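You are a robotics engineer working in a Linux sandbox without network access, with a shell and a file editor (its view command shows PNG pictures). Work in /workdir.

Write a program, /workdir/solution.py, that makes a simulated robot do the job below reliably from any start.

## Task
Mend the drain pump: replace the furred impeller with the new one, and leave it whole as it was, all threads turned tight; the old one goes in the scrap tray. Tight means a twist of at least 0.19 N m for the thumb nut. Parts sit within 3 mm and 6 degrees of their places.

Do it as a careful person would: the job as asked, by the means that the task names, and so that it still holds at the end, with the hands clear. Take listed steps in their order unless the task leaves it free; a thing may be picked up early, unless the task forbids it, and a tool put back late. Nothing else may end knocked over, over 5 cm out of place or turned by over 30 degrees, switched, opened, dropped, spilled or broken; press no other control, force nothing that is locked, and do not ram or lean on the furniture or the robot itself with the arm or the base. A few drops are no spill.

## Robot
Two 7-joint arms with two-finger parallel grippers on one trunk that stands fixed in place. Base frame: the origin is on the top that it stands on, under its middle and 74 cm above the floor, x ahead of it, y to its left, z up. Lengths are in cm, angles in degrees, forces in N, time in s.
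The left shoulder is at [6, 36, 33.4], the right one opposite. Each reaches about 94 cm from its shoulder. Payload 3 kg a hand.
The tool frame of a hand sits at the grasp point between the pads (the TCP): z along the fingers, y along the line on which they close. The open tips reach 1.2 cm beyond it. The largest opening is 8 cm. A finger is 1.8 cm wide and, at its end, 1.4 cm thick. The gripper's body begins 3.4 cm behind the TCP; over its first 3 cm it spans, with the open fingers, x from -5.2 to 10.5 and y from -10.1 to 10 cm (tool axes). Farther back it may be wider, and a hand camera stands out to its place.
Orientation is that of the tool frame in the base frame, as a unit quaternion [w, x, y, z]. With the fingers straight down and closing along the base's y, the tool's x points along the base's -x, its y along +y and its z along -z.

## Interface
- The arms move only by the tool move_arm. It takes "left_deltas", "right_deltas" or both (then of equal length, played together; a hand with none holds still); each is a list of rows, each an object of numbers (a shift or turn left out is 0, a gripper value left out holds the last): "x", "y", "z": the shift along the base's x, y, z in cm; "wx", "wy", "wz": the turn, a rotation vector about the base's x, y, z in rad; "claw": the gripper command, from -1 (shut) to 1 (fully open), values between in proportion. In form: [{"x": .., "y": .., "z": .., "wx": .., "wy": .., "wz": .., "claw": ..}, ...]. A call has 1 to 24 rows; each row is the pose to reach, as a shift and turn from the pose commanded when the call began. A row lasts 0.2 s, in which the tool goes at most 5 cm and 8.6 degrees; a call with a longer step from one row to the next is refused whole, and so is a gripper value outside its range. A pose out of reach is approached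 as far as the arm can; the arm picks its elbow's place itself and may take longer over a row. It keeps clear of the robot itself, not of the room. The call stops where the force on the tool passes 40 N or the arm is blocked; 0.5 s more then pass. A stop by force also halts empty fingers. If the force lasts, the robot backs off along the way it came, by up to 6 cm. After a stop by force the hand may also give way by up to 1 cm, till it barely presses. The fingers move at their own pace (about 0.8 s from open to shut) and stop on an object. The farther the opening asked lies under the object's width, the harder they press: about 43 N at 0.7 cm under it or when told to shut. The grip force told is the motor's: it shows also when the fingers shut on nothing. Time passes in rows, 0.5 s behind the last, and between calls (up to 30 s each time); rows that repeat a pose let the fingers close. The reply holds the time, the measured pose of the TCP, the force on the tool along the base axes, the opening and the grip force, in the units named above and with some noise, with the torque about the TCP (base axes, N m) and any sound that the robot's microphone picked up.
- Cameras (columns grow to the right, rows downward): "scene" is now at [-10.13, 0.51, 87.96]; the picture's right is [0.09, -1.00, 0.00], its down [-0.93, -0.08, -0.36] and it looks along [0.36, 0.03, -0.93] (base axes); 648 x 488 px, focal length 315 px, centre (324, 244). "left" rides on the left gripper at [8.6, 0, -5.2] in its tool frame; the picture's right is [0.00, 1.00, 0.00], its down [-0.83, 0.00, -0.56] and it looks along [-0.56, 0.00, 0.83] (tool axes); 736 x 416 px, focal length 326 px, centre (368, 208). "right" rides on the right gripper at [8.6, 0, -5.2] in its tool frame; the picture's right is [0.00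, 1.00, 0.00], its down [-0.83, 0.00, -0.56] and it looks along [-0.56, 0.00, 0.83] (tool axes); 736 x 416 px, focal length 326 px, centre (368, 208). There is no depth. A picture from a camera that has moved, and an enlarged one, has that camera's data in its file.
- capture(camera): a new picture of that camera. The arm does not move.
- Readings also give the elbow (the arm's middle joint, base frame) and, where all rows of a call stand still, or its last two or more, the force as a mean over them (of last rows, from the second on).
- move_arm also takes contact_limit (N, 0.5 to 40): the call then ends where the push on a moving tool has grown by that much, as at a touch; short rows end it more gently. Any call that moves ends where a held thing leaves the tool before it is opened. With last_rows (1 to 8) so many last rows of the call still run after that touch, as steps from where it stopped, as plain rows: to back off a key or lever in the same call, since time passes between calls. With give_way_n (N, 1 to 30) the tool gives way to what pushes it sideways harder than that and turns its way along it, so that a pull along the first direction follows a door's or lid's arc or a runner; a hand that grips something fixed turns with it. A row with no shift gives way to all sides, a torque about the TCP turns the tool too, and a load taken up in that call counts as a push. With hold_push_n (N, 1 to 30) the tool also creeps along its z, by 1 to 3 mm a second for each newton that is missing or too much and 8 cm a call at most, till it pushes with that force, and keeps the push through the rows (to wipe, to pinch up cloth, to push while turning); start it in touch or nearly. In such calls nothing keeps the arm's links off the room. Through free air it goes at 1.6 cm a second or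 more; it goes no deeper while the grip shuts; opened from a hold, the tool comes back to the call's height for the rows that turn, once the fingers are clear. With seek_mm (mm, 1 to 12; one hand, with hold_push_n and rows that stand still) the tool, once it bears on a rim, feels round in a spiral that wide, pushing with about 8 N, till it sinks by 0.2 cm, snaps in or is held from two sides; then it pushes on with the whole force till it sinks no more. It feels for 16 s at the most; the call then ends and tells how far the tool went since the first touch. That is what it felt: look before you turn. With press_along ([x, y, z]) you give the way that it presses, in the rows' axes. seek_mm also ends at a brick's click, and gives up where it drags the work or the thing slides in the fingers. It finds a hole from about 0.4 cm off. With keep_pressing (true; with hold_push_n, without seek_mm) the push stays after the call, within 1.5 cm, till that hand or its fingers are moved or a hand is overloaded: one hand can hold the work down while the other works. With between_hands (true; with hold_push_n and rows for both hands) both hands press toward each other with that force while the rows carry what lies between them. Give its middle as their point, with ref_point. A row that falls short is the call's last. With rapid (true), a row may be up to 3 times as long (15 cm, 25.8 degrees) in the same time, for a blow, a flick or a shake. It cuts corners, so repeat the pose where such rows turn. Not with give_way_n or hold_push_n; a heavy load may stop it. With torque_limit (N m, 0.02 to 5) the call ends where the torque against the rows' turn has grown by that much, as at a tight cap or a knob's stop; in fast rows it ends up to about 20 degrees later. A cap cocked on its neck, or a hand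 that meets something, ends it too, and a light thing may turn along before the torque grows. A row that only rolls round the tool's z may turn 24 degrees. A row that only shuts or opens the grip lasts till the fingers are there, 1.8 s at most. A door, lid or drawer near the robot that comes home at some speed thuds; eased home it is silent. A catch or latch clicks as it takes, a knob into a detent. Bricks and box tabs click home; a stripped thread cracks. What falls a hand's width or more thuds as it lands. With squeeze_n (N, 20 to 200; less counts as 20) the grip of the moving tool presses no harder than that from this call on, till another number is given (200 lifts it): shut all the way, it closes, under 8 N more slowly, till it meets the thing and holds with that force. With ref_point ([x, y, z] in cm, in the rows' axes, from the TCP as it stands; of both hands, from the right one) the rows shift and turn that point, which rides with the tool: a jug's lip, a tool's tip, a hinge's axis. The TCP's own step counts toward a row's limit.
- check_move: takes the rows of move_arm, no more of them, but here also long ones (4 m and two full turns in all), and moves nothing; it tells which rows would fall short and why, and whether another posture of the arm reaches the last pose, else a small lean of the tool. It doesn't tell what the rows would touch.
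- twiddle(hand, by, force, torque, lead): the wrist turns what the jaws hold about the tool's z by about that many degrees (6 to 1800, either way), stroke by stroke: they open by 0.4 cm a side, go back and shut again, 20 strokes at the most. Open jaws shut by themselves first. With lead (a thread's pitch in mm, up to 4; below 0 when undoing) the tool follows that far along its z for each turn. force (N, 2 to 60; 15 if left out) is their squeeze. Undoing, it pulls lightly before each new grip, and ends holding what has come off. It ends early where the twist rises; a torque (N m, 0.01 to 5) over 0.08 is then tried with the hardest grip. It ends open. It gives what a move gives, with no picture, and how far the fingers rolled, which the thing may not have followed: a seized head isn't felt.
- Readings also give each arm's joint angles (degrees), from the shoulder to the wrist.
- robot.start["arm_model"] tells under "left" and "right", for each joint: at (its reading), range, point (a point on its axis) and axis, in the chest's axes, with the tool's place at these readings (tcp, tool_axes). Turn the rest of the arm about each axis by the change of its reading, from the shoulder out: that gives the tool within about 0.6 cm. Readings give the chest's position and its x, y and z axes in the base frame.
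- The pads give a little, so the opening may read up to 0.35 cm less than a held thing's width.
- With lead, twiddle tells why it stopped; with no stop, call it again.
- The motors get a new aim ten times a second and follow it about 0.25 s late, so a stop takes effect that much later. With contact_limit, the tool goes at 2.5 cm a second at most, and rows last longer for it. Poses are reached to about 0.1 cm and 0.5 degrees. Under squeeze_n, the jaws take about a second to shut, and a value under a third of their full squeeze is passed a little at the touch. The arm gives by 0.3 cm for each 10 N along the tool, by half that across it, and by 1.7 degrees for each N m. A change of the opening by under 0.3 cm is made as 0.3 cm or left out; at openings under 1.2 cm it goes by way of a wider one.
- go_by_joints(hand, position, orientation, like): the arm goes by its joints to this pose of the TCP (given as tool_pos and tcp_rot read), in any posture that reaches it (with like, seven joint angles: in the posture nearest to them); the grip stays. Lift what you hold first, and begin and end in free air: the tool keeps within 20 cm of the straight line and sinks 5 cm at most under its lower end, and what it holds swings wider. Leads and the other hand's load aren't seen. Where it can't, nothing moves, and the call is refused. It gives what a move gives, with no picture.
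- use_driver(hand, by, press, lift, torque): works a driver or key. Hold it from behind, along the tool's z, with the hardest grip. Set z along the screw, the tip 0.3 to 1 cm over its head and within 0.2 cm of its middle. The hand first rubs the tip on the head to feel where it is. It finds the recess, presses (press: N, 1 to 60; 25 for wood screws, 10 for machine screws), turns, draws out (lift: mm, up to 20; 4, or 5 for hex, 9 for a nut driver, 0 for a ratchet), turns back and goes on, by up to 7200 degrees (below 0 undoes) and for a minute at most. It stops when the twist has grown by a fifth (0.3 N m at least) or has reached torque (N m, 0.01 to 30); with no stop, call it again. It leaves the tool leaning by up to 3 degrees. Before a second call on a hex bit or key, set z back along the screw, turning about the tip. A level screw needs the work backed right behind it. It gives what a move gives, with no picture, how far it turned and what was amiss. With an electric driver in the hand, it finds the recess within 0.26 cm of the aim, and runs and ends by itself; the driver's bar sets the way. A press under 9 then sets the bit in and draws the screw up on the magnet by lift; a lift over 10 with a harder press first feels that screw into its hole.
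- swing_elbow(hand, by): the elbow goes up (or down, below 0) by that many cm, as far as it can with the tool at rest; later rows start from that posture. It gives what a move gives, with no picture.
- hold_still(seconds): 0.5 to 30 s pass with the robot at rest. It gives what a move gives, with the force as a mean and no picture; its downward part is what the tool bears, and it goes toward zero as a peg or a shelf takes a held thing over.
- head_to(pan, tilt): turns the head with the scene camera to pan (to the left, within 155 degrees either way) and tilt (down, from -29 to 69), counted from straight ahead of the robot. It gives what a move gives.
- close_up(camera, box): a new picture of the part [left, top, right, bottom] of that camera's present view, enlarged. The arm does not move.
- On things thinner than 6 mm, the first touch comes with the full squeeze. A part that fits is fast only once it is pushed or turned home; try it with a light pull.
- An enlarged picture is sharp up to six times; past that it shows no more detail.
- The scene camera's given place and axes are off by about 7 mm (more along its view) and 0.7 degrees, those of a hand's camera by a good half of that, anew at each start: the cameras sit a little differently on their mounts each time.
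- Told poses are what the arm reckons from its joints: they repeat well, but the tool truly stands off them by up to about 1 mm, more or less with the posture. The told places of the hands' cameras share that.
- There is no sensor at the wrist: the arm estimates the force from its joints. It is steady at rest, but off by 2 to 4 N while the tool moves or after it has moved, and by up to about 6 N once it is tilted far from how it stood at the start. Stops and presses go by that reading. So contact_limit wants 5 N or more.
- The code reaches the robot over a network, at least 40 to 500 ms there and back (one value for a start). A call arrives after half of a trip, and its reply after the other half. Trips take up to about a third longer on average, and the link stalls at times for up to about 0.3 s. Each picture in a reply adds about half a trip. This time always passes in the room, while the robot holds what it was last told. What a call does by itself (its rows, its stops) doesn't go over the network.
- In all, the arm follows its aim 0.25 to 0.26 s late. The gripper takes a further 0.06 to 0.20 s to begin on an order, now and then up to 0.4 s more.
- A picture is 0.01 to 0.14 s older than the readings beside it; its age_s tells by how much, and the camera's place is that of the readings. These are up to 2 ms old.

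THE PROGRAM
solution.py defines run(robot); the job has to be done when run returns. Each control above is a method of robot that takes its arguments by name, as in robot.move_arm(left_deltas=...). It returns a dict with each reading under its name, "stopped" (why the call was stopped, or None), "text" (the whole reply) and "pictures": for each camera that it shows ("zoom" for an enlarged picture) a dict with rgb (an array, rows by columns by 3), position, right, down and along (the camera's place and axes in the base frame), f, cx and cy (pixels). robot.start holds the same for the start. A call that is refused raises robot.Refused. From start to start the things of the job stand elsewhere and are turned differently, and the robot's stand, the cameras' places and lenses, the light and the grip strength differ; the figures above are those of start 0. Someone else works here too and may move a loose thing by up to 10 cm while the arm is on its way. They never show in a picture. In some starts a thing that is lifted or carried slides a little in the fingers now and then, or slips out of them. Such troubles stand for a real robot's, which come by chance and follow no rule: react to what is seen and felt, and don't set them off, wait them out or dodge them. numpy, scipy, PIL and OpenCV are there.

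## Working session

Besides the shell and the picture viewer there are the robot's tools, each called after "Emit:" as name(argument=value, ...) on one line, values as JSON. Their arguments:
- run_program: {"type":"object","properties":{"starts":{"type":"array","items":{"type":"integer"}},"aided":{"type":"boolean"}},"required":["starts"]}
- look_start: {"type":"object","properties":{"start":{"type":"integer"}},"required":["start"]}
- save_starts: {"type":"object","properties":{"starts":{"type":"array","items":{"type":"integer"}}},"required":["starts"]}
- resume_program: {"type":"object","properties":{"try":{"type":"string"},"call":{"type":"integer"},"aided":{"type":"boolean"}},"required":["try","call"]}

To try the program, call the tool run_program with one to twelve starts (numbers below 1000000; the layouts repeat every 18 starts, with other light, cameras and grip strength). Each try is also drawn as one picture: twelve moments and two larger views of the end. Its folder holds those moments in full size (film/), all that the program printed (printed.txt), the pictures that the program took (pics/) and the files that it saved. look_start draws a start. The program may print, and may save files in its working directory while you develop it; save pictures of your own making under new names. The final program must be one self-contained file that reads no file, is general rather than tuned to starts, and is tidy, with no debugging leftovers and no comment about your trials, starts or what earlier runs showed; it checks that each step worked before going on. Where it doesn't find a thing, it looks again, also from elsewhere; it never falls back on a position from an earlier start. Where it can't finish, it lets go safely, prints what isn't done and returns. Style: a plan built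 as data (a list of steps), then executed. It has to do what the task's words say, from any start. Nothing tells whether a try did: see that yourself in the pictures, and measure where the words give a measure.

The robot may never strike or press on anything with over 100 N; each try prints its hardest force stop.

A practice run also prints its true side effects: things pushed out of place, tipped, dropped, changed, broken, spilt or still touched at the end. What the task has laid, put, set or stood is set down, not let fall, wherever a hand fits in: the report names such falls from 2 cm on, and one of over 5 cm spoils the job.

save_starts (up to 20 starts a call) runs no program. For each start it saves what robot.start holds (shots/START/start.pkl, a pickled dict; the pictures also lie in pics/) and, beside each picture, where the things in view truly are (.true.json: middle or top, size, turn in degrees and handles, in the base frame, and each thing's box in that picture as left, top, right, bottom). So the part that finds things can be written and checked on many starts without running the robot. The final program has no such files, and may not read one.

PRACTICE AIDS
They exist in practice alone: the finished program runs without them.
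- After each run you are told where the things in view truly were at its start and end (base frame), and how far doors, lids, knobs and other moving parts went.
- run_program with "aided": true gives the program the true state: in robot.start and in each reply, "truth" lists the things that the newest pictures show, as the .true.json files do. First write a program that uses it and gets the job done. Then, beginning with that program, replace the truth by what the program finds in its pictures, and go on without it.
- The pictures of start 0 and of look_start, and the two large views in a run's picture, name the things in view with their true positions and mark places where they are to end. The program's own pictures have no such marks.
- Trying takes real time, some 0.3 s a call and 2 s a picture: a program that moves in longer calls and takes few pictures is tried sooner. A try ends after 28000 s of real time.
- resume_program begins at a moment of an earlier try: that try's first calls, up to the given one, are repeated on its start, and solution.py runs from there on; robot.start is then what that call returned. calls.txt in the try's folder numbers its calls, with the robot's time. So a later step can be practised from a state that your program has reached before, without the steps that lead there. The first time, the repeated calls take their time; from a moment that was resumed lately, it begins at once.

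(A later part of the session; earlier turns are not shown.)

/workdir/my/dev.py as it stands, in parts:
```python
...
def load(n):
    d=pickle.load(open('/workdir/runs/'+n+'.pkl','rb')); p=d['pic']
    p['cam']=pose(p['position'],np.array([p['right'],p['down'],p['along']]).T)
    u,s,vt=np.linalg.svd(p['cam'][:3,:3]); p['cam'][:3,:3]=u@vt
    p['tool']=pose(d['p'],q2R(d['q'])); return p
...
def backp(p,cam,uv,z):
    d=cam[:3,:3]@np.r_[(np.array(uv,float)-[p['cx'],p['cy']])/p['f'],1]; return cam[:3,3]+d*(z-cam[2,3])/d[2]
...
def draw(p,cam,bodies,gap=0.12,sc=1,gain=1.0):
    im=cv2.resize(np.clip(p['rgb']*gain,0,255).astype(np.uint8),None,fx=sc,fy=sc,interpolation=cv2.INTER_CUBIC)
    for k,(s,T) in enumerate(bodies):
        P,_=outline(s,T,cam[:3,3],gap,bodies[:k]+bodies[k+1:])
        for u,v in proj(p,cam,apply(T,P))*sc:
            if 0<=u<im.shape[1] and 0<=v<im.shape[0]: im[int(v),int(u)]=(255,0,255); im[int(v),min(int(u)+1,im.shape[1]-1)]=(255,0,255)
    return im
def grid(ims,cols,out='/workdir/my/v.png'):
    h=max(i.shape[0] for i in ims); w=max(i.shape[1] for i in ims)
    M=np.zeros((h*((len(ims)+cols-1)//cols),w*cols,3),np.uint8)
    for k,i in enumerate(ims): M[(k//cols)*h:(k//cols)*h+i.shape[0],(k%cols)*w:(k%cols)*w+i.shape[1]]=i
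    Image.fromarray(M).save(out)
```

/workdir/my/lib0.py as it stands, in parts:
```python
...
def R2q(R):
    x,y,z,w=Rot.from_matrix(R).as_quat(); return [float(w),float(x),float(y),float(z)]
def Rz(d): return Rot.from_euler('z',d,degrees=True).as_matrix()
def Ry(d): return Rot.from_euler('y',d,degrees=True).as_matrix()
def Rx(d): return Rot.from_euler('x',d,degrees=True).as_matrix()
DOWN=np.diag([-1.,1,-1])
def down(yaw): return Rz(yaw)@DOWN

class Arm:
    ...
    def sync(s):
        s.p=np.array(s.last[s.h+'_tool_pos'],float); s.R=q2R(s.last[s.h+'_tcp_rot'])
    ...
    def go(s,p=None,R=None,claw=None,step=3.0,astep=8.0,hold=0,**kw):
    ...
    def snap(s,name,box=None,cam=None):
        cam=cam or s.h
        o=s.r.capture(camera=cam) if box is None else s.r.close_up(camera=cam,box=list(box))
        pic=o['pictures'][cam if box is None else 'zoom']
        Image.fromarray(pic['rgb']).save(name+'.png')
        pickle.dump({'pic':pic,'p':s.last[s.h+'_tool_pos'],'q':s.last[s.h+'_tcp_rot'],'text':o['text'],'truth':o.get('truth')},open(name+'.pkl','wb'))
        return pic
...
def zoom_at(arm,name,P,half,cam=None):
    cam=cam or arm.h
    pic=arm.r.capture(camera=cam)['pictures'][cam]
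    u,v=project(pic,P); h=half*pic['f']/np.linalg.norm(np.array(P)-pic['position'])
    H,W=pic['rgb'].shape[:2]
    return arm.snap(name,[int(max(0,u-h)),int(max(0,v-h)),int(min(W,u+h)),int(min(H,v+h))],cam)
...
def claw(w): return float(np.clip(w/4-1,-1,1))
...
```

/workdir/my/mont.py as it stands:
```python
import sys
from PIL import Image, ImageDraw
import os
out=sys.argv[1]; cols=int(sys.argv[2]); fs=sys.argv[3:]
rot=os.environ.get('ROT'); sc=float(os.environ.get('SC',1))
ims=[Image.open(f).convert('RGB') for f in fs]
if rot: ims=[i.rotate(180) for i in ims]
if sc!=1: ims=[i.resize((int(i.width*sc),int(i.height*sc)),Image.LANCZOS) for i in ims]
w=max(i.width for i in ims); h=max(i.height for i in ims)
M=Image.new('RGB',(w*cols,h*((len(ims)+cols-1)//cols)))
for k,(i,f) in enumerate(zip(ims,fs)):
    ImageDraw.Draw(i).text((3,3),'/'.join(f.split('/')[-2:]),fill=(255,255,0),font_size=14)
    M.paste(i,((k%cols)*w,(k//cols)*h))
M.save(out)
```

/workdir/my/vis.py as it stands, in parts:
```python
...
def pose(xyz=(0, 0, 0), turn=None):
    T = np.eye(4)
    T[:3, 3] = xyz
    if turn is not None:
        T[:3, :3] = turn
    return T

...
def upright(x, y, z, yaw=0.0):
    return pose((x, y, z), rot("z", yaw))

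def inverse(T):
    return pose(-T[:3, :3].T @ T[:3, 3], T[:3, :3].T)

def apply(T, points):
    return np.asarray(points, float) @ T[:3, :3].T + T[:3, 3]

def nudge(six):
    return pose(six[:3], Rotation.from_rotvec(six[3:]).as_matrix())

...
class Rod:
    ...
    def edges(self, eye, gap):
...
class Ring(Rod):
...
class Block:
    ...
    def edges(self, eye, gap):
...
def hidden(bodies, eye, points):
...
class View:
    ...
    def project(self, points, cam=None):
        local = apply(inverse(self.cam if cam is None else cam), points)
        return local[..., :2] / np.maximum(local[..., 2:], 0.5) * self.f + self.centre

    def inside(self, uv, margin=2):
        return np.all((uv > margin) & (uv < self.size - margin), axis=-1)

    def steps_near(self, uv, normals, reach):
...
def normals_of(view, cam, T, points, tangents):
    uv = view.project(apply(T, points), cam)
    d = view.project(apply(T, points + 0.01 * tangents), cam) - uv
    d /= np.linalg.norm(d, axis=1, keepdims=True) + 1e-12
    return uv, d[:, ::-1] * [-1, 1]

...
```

```bash
cd /workdir && cp my/lib0.py solution.py && cat >> solution.py <<'EOF'

def run(robot):
    A=Arm(robot,'right')
    robot.go_by_joints(hand='left',position=[-18,76,48],orientation=R2q(down(120)),like=[-120,-12,0,112,0,80,0])
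    P=np.array([26.,2,8])
    def view(name,yaw,tx,ty,dist,ang,half=8.5):
        R=Rz(yaw)@Ry(ty)@Rx(tx)@DOWN
        d=R@np.array([-math.sin(math.radians(ang)),0,math.cos(math.radians(ang))])
        cam=P-d*dist; p=cam-R@np.array([8.626,0,-5.183])
        A.go([A.p[0],A.p[1],max(A.p[2],p[2],20)]); A.go([p[0],p[1],max(A.p[2],20)],R); A.go(p,R,hold=3)
        print(name,np.round(p,1),A.last['right_joint angles'])
        A.snap(name); zoom_at(A,name+'z',P,half)
    A.go([36,-5,32],down(45))
    for k,(yaw,tx,ty,dist,ang) in enumerate([(45,0,0,22,22),(0,0,0,20,22),(-45,0,0,20,22),(0,0,-25,24,25),(90,0,0,20,22),(90,25,0,22,22),(90,-25,0,22,22),(90,0,25,22,22),(90,0,0,34,22),(135,0,0,20,22),(180,0,0,20,22),(180,0,-20,24,22),(225,0,0,20,22)]):
        try: view(f'c{k}',yaw,tx,ty,dist,ang)
        except RuntimeError as e: print(k,str(e)[-200:]); A.sync()
        if k in (0,1,4,9,10):
            zoom_at(A,f's{k}',A.p+[0,0,8],17,'scene')
    A.go([30,-5,25],down(90))
    for w in (8,5,2.5):
        A.go(claw=claw(w),hold=3); print(A.last['right_width']); A.snap(f'w{w}',[150,250,586,416])
    A.go(claw=claw(2.5))
    def ok(p,yaw):
        d=np.array(p)-A.p; w=Rot.from_matrix(down(yaw)@A.R.T).as_rotvec()
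        r=dict(x=d[0],y=d[1],z=0,wx=w[0],wy=w[1],wz=w[2]); r={k:float(v) for k,v in r.items()}
        t=robot.check_move(right_deltas=[r,dict(r,z=float(d[2]))])['text']
        return '.' if 'every row is in reach' in t else 'o' if 'other arm' in t else 'b' if ('body' in t or 'itself' in t) else 'x'
    for yaw in (0,90,180):
        print('yaw',yaw,'x=0..28 step 4')
        for y in range(36,-25,-4):
            print('%4d'%y,''.join(ok([x,y,2.65],yaw) for x in range(0,29,4)))
EOF
```

```text
(no output)
```

Emit:
run_program(starts=[1])

```text
start 1: the program ran to its end; ended at 118 s after 482 calls; force stops 0; side effects: none; picture: runs/017_start1/film.png
truly, at the start (base frame, cm): new impeller middle [19.0, 18.6, 1.3], turned -126.0 degrees; pump housing middle [24.4, 2.0, 9.9], turned -90.0 degrees; clamp plate middle [26.0, 2.0, 11.6], turned -90.0 degrees; thumb nut middle [26.0, 6.6, 11.8], turned -90.0 degrees; thumb nut middle [26.0, -2.6, 11.8], turned -90.0 degrees; scrap tray top [36.2, 20.7, 0.4], turned -129.0 degrees; drain pump leaflet middle [58.0, 2.8, 13.3], turned -97.0 degrees
truly, at the end (base frame, cm): new impeller middle [19.0, 18.6, 1.3], turned -126.0 degrees; pump housing middle [24.4, 2.0, 9.9], turned -90.0 degrees; clamp plate middle [26.0, 2.0, 11.6], turned -90.0 degrees; thumb nut middle [26.0, 6.6, 11.8], turned -90.0 degrees; thumb nut middle [26.0, -2.6, 11.8], turned -90.0 degrees; scrap tray top [36.2, 20.7, 0.4], turned -129.0 degrees; drain pump leaflet middle [58.0, 2.8, 13.3], turned -97.0 degrees; scrap tray middle [36.2, 20.7, 1.5], turned -129.0 degrees
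c0 [26.3  2.3 23.2] [39.9, -11.9, 22.5, 147.4, 6.5, 43.9, 12.3]
c1 [27.1  2.  21.4] [33.7, -9.6, 27.7, 147.9, 6.7, 41.0, 55.8]
c2 [26.8  1.2 21.4] [29.1, -11.7, 32.5, 149.4, 9.5, 41.0, 99.0]
c3 [17.6  2.  22.4] [37.0, -23.7, 45.1, 158.0, -14.1, 35.6, 91.6]
c4 [26.   3.1 21.4] [56.9, -7.9, 6.2, 147.2, 1.4, 40.7, -28.2]
c5 [32.4  2.4 21.8] [51.4, 4.1, -2.5, 129.9, 21.1, 64.4, -53.5]
c6 [19.6  2.4 21.8] [54.6, -15.9, 22.5, 156.0, -31.4, 37.0, 11.8]
c7 [26.   8.8 21.6] [52.9, 12.1, 16.8, 118.9, -12.2, 73.4, -14.0]
c8 [26.  -2.1 34.3] [49.4, -28.0, 9.1, 144.8, 5.0, 63.2, -34.8]
c9 [25.2  2.8 21.4] [56.8, -8.9, 7.1, 148.3, 1.3, 40.7, -72.1]
c10 [24.9  2.  21.4] [60.3, -10.3, 3.3, 149.9, 1.2, 40.3, -117.1]
c11 [32.2  2.  23.9] [60.2, -0.7, -10.0, 132.5, 17.3, 62.3, -139.6]
c12 [25.2  1.2 21.4] [65.2, -11.4, -2.5, 151.0, -0.7, 40.3, -161.6]
7.99
5.0
2.52
yaw 0 x=0..28 step 4
  36 oooooooo
  32 ooooooo.
  28 oooooob.
  24 ooooo...
  20 oooob...
  16 bbb.....
  12 bb......
   8 bbb.....
   4 bbbb....
   0 bbbb....
  -4 bbbb....
  -8 bxxx....
 -12 xxxx....
 -16 xxxxxx..
 -20 xxxxxxx.
 -24 bbbbbxxx
yaw 90 x=0..28 step 4
  36 oooooooo
  32 ooooooo.
  28 ooooobb.
  24 ooooo...
  20 o.......
  16 b.......
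  12 bb......
   8 bbb.....
   4 bbbb....
   0 bbbb....
  -4 bbbb....
  -8 x.bb....
 -12 xxxx....
 -16 bxxxxx..
 -20 xxxxxxx.
 -24 xxxxxxxx
yaw 180 x=0..28 step 4
  36 ooooooo.
  32 ooooooo.
  28 oooooo..
  24 ooooo...
  20 ooobb...
  16 bbb.....
  12 bb......
   8 bbb.....
   4 bbb.....
   0 bbb.....
  -4 bb......
  -8 bxbb....
 -12 xxxx....
 -16 bxxxxx..
 -20 xxxxxxx.
 -24 xxxbxxxx
```

```bash
cd /workdir && SC=0.62 python3 my/mont.py my/v.png 4 runs/017_start1/{c0z,c1z,c2z,c3z,c4z,c5z,c6z,c7z,c8z,c9z,c10z,c11z,c12z,w8,w5,w2.5}.png; SC=0.9 python3 my/mont.py my/v2.png 3 runs/017_start1/{s0,s1,s4,s9,s10}.png
```

```text
(no output)
```

View /workdir/my/v.png

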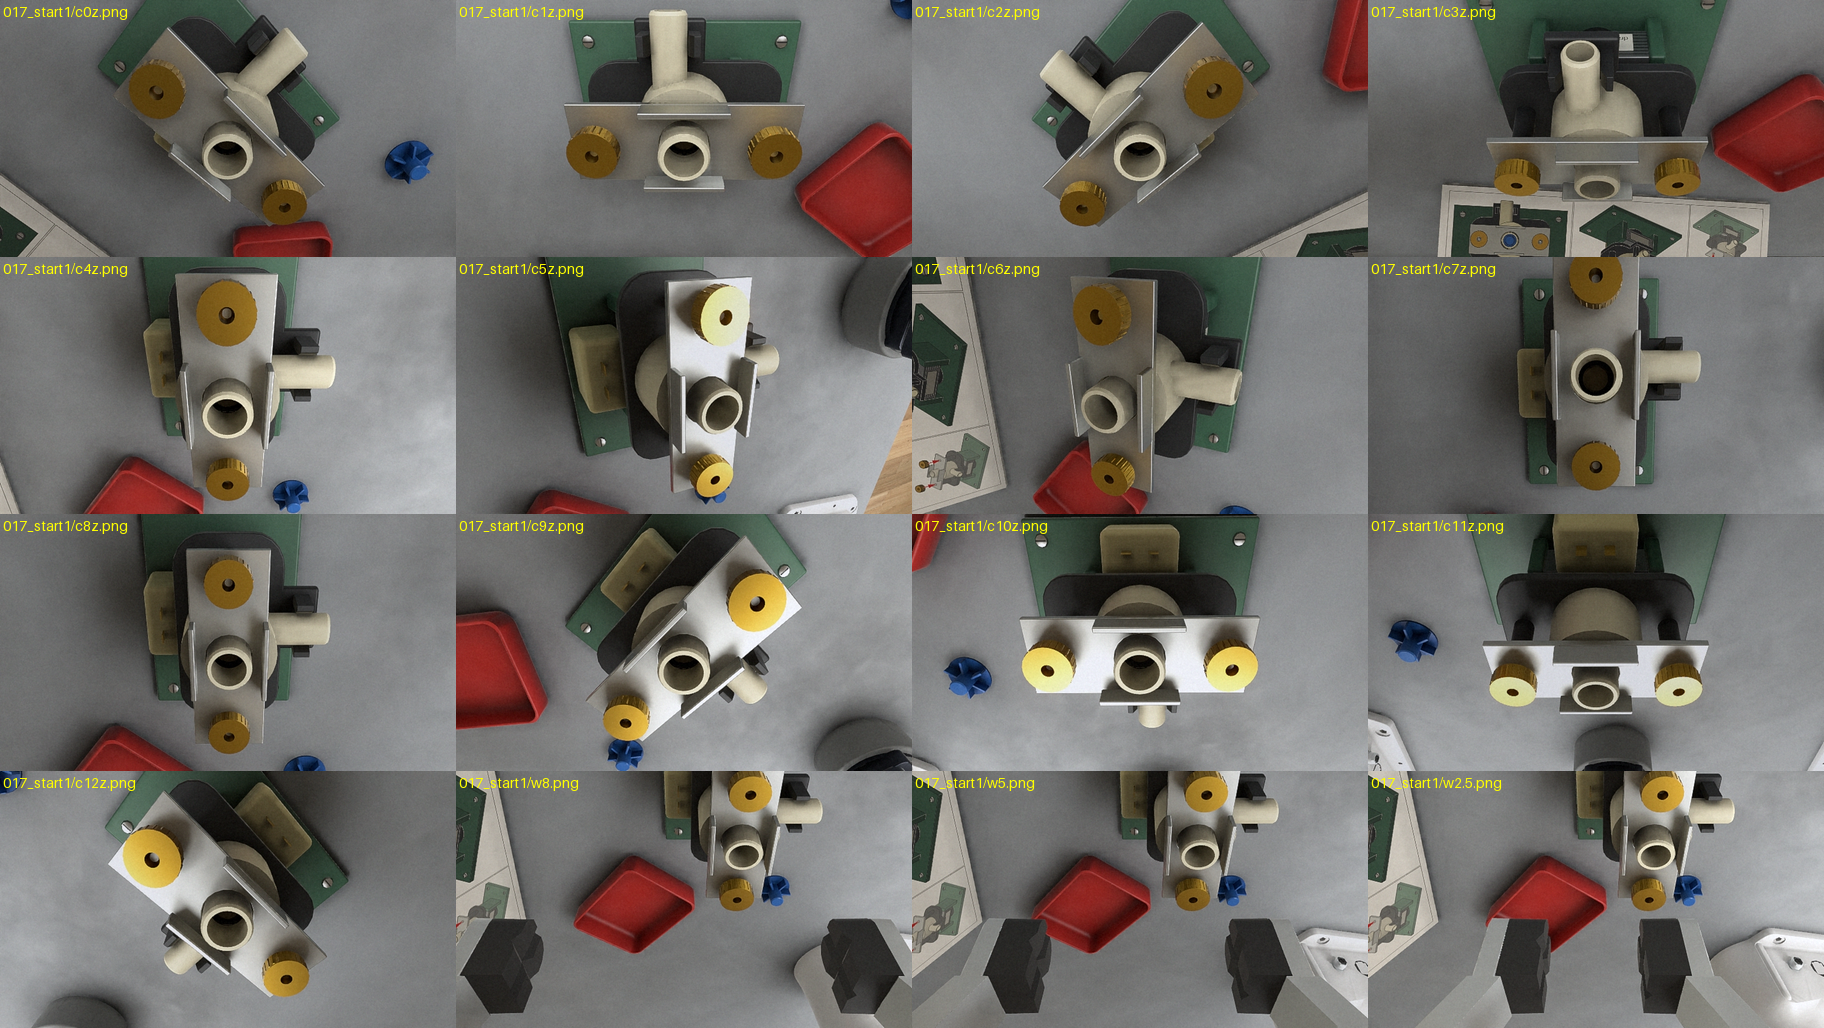

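View /workdir/my/v2.png

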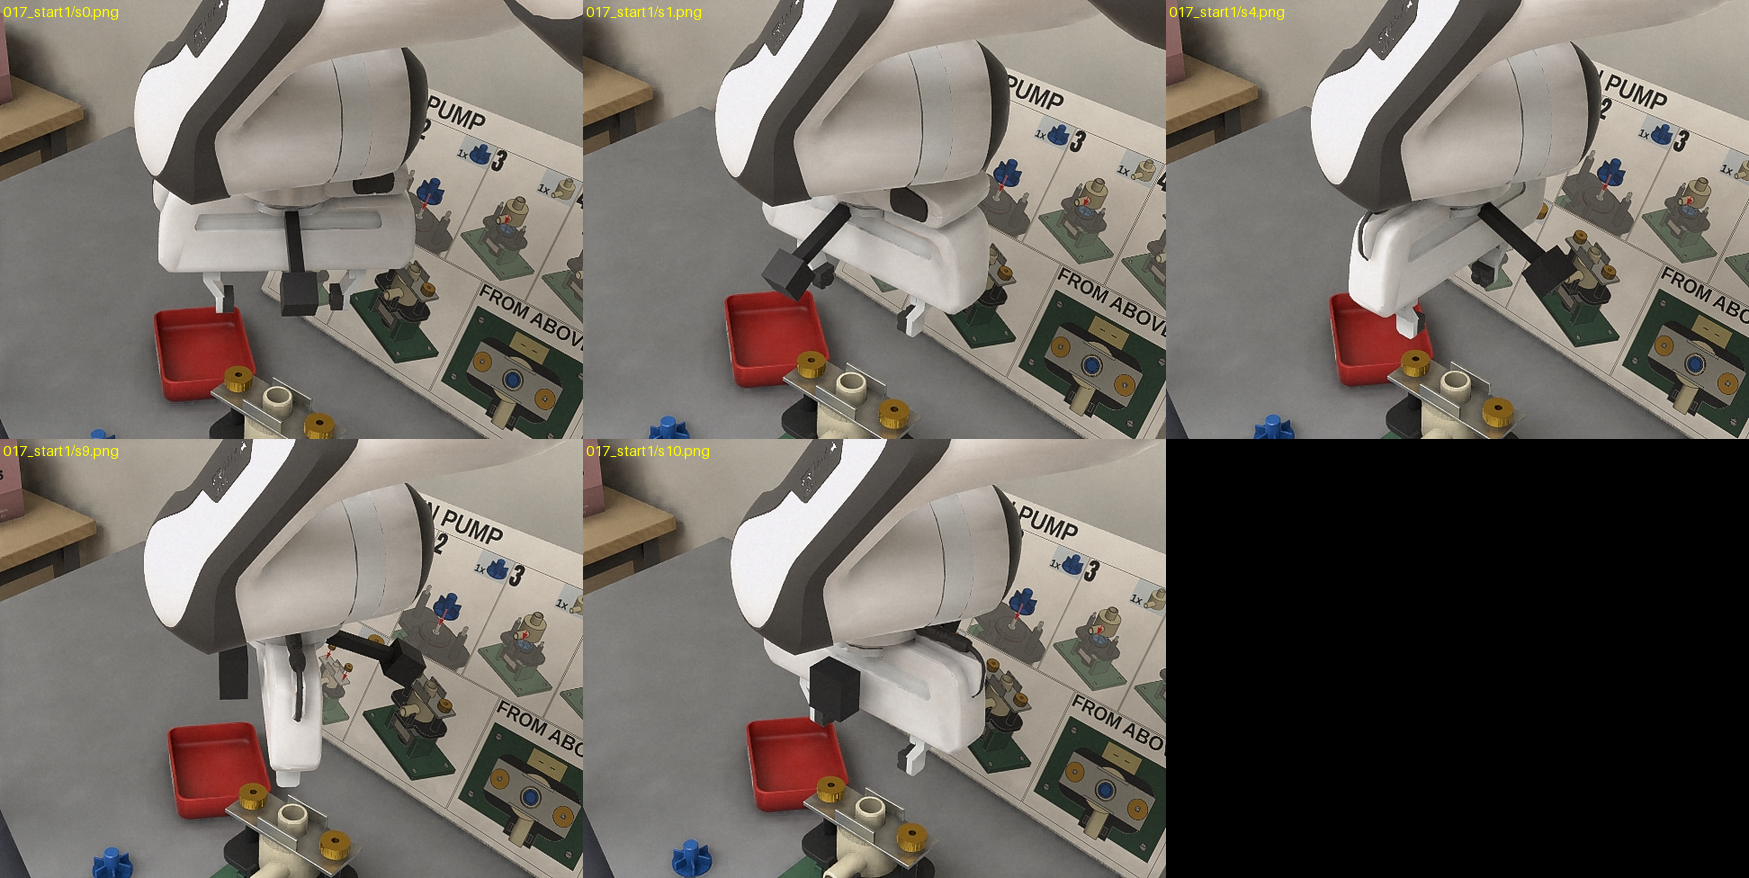

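```bash
cd /workdir && cat > my/bundle.py <<'EOF'
from dev import *
def bundle(items, P, free, reaches=(10,6,4,3,2), pixels=6, verbose=True):
    """items: list of (view, fn) ; fn(P)->(cam, [(solids,T,use)])"""
    names=list(free); spread=np.array([free[n] for n in names]); P0=dict(P); P=dict(P)
    for reach in reaches:
        Js,Ws,Ss=[],[],[]
        for view,fn in items:
            cam,bodies=fn(P); eye=cam[:3,3]
            def pts(bodies,gaps):
                out=[]
                for (s,T,use),g in zip(bodies,gaps):
                    if not use: continue
                    f=[e for so in s for e in so.edges(apply(inverse(T),eye),g)]
                    out.append((apply(T,np.vstack([e[0] for e in f])),np.vstack([e[1] for e in f])@T[:3,:3].T))
                return np.vstack([o[0] for o in out]),np.vstack([o[1] for o in out])
            gaps=[pixels*np.linalg.norm(eye-apply(T,[0,0,0] if T[2,3]>0.5 else [0,0,5]))/view.f*1.0137 for s,T,u in bodies]
            p,t=pts(bodies,gaps)
            uv,nrm=normals_of(view,cam,np.eye(4),p,t)
            keep=~hidden([(s,T) for s,T,u in bodies],eye,p)&view.inside(uv,4)
            cols=[]
            for n,sp in zip(names,spread):
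                for h in (1e-4,-1e-4):
                    Q=dict(P); Q[n]+=sp*h; c2,b2=fn(Q); p2,_=pts(b2,gaps)
                    if len(p2)==len(p): break
                cols.append(((view.project(p2[keep],c2)-uv[keep])*nrm[keep]).sum(1)/h)
            w,s=view.steps_near(uv[keep],nrm[keep],reach)
            Js.append(np.array(cols).T);Ws.append(w);Ss.append(s)
        J,where,strength=np.vstack(Js),np.vstack(Ws),np.vstack(Ss)
        x=np.array([P[n]-P0[n] for n in names]); change=np.zeros(len(x))
        for width in np.geomspace(reach/2,max(reach/5,0.6),8):
            miss=where-(J@change)[:,None]
            pull=strength*np.exp(-0.5*(miss/width)**2); pull/=pull.sum(1,keepdims=True)+0.15
            weight=pull.sum(1)/(4*width**2); aim=(pull*where).sum(1)/(4*width**2)
            H=J.T@(J*weight[:,None])+np.eye(len(x))
            change=np.linalg.solve(H,J.T@aim-x/spread)
        for n,c,sp in zip(names,change,spread): P[n]+=c*sp
    hit=((np.abs(where-(J@change)[:,None])<1.3)&(strength>0)).any(1)
    sd=np.sqrt(np.diag(np.linalg.inv(H)))*spread
    if verbose: print('support %.2f'%hit.mean(),' '.join('%s=%.3f(%.0f)'%(n,P[n],1000*s) for n,s in zip(names,sd)))
    return P
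def fixof(P): return nudge(np.array([P['cx'],P['cy'],P['cz'],*np.radians([P['ra'],P['rb'],P['rc']])]))
def show(pics,fns,P,cols=3,sc=1,gap=0.12,gain=1.2):
    ims=[]
    for p,fn in zip(pics,fns):
        cam,b=fn(P); ims.append(draw(p,cam,[(s,T) for s,T,u in b if u],gap,sc,gain))
    grid(ims,cols)
EOF
cat > my/b1.py <<'EOF'
from bundle import *
import pickle
names=[f'017_start1/c{k}z' for k in range(13)]
pics=[load(n) for n in names]; views=[View(p) for p in pics]
P=dict(cx=-.08,cy=.15,cz=.8,ra=-.08,rb=.3,rc=.5,px=26,py=2,pyaw=0,nz=12.5,nr=1.2,nh=.3,nlow=11.4,ny=4.6,iz=12.8,ib=.95,ir=1.25,ic=.15,
 hx=0,hy=0,qx=0,qy=0,qyaw=0,w=2.2,l=6,pz=11.1,pb=10.7,tz=12.4,tl=2,tw=1.95,ch=1.35)
def mk(v):
    def fn(P):
        T=upright(P['px'],P['py'],0,P['pyaw'])
        nut=lambda y:[Rod(P['nr'],P['nlow'],P['nz'],(0,y,0),rims='h'),Ring(P['nh'],P['nz'],(0,y,0))]
        inl=[Rod(P['ir'],11.1,P['iz']-P['ic'],rims=''),Ring(P['ib'],P['iz'])]
        pl=[Block((-P['w'],P['w']),(-P['l'],P['l']),(P['pb'],P['pz']),trim=.05)]+[Block((s*P['tw'],s*P['w']),(-P['tl'],P['tl']),(P['pz']-.2,P['tz']),trim=.05) for s in (-1,1)]
        return v.told@fixof(P),[(nut(P['ny'])+nut(-P['ny']),T,1),(inl,T@upright(P['hx'],P['hy'],0),1),(pl,T@upright(P['qx'],P['qy'],0,P['qyaw']),USE)]
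    return fn
fns=[mk(v) for v in views]
USE=0
free=dict(cx=.5,cy=.5,cz=.5,ra=.5,rb=.5,rc=.5,px=.2,py=.2,pyaw=1,nz=.2,nr=.05,nh=.05,ny=.1,iz=.2,ib=.1,ir=.05,hx=.1,hy=.1)
P=bundle(list(zip(views,fns)),P,free,(14,8,5,3,2))
USE=1
free.update(qx=.1,qy=.1,qyaw=1,w=.1,l=.1,pz=.1,pb=.1,tz=.1,tl=.1,tw=.1)
P=bundle(list(zip(views,fns)),P,free,(8,5,3,2))
pickle.dump(P,open('my/P1.pkl','wb'))
idx=[1,3,4,5,7,11]
show([pics[i] for i in idx],[fns[i] for i in idx],P,cols=2,sc=1.3)
EOF
time PYTHONPATH=my python3 my/b1.py
```

```text
Traceback (most recent call last):
  File "/workdir/my/b1.py", line 1, in <module>
    from bundle import *
  File "/workdir/my/bundle.py", line 1, in <module>
    from dev import *
  File "/workdir/my/dev.py", line 3, in <module>
    from vis import *
  File "/workdir/my/vis.py", line 3, in <module>
    import cv2
ModuleNotFoundError: No module named 'cv2'

real	0m0.046s
user	0m0.040s
sys	0m0.004s
```

View /workdir/my/v.png

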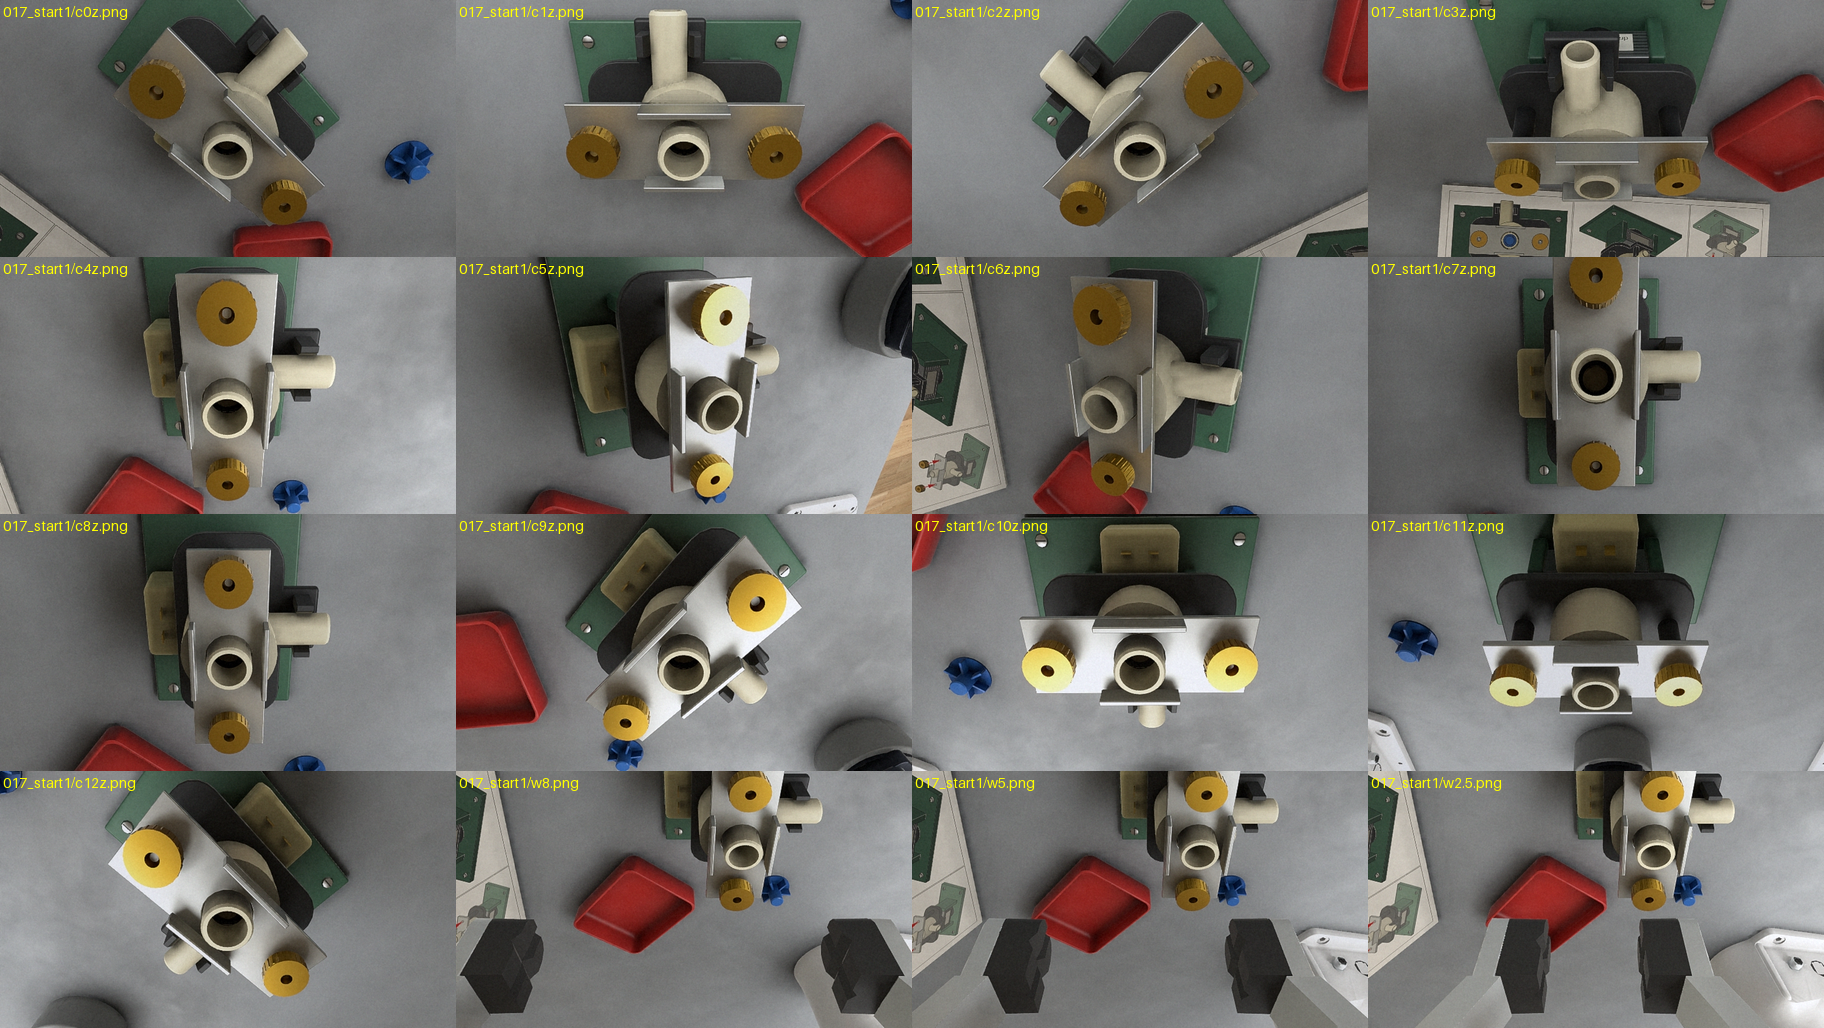

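```bash
cd /workdir && time python3 my/b1.py
```

```text
support 0.94 cx=0.105(7) cy=0.115(14) cz=0.628(54) ra=-0.166(25) rb=-0.271(26) rc=0.096(67) px=26.016(2) py=2.013(2) pyaw=-0.104(75) nz=12.512(14) nr=1.246(4) nh=0.309(3) ny=4.599(12) iz=12.823(16) ib=0.969(4) ir=1.302(5) hx=-0.005(4) hy=0.000(4)
support 0.87 cx=0.102(5) cy=0.132(10) cz=0.547(34) ra=-0.169(19) rb=-0.261(18) rc=0.049(51) px=26.018(2) py=2.013(2) pyaw=-0.050(60) nz=12.530(10) nr=1.251(3) nh=0.310(3) ny=4.617(8) iz=12.843(11) ib=0.973(3) ir=1.308(5) hx=-0.005(4) hy=-0.000(4) qx=-0.010(2) qy=0.009(3) qyaw=0.031(32) w=2.213(4) l=6.022(10) pz=11.086(8) pb=10.767(9) tz=12.411(9) tl=2.179(8) tw=1.922(4)
real	0m4.624s
user	0m4.985s
sys	0m0.156s
```

View /workdir/my/v.png

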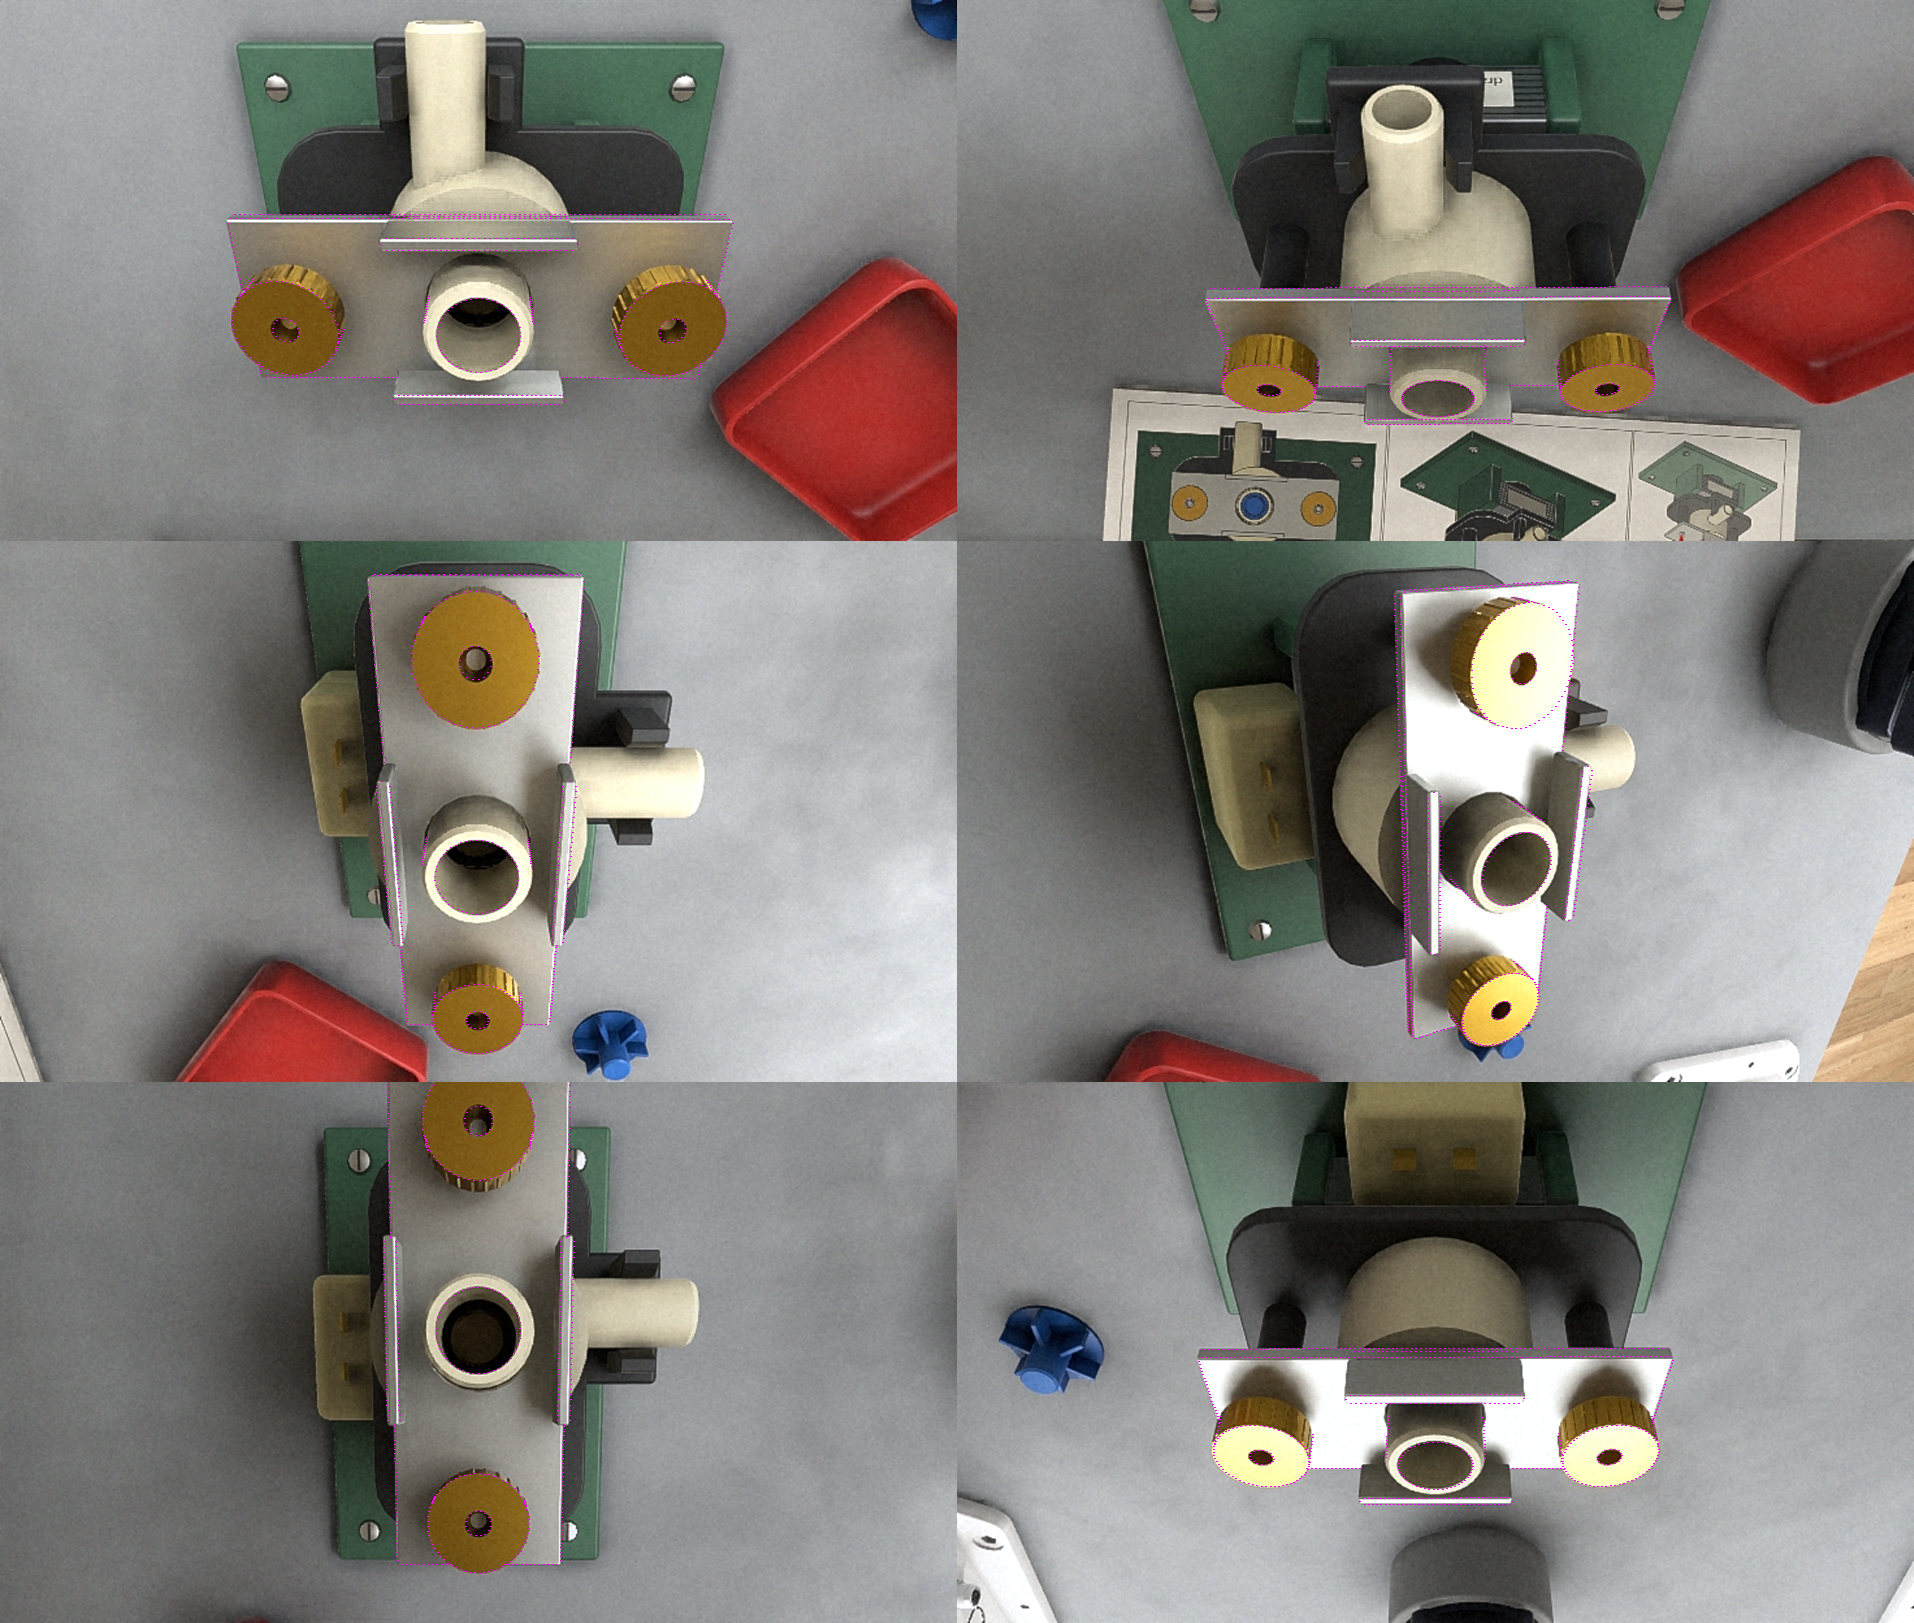

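```bash
cd /workdir && cat > my/b2.py <<'EOF'
from bundle import *
import pickle
np.set_printoptions(precision=2,suppress=True)
P=pickle.load(open('my/P1.pkl','rb')); F=fixof(P); O=np.array([P['px'],P['py'],0])
def C(n): p=load(n); return p,p['cam']@F
def pt(k,u,v): # montage coords
    i=[1,3,4,5,7,11].index(k); p,c=C(f'017_start1/c{k}z'); return p,c,((u-(i%2)*957)/1.3,(v-(i//2)*541)/1.3)
print('screw front -y',tri([pt(1,277,88),pt(3,1205,6),pt(7,578,1160)])-O)
print('screw back +y',tri([pt(5,1261,931),pt(7,369,1531)])-O)
print('base corner',tri([pt(1,237,43),pt(7,610,1128)])-O, tri([pt(5,1229,958),pt(7,338,1558)])-O)
print('flange',backp(*pt(1,330,131),7)-O,backp(*pt(1,279,200),7)-O,backp(*pt(11,1300,1218),7)-O,backp(*pt(4,356,640),7)-O)
print('tongue',backp(*pt(4,668,693),7)-O,backp(*pt(7,659,1252),7)-O,backp(*pt(7,656,1382),7)-O)
print('prong',tri([pt(4,669,742),pt(7,659,1258)])-O,tri([pt(4,650,845),pt(7,654,1372)])-O)
print('outlet end',tri([pt(1,445,22),pt(3,1402,108),pt(7,698,1313)])-O)
print('coil',tri([pt(4,303,700),pt(5,1195,692),pt(7,314,1277)])-O,tri([pt(4,320,834),pt(5,1240,868),pt(7,317,1418)])-O)
# fingers in tool frame
M=pose((8.626,0,-5.183),np.array([[0,1,0],[-0.8271,0,-0.5621],[-0.5621,0,0.8271]]).T)
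ims=[]
for w,n in ((7.99,'w8'),(5.0,'w5'),(2.52,'w2.5')):
    p=load('017_start1/'+n); print(inverse(p['tool'])@p['cam']-M if n=='w8' else '')
    pads=[Block((-.9,.9),(s*w/2,s*(w/2+.9)),(-.9,.9)) for s in (-1,1)]
    ims.append(draw(p,M@F,[(pads,np.eye(4))],0.03,2.5,1.8)[500:])
grid(ims,1)
EOF
python3 my/b2.py
```

```text
screw front -y [-3.7  -7.2   0.95]
screw back +y [4.63 7.22 0.92]
base corner [-5.   -8.52  0.48] [6.06 8.49 0.4 ]
flange [-3.38 -4.19  7.  ] [-1.47 -5.96  7.  ] [3.48 3.66 7.  ] [ 3.29 -4.21  7.  ]
tongue [-5.43 -2.83  7.  ] [-5.52 -2.79  7.  ] [-5.59  1.14  7.  ]
prong [-4.94 -2.18  9.52] [-4.99  0.87  9.17]
outlet end [-6.2  -0.79  8.8 ]
coil [ 5.77 -2.47  4.12] [5.6  2.32 5.11]
[[-0.    0.   -0.    0.01]
 [-0.   -0.   -0.    0.03]
 [ 0.   -0.   -0.   -0.01]
 [ 0.    0.    0.    0.  ]]
```

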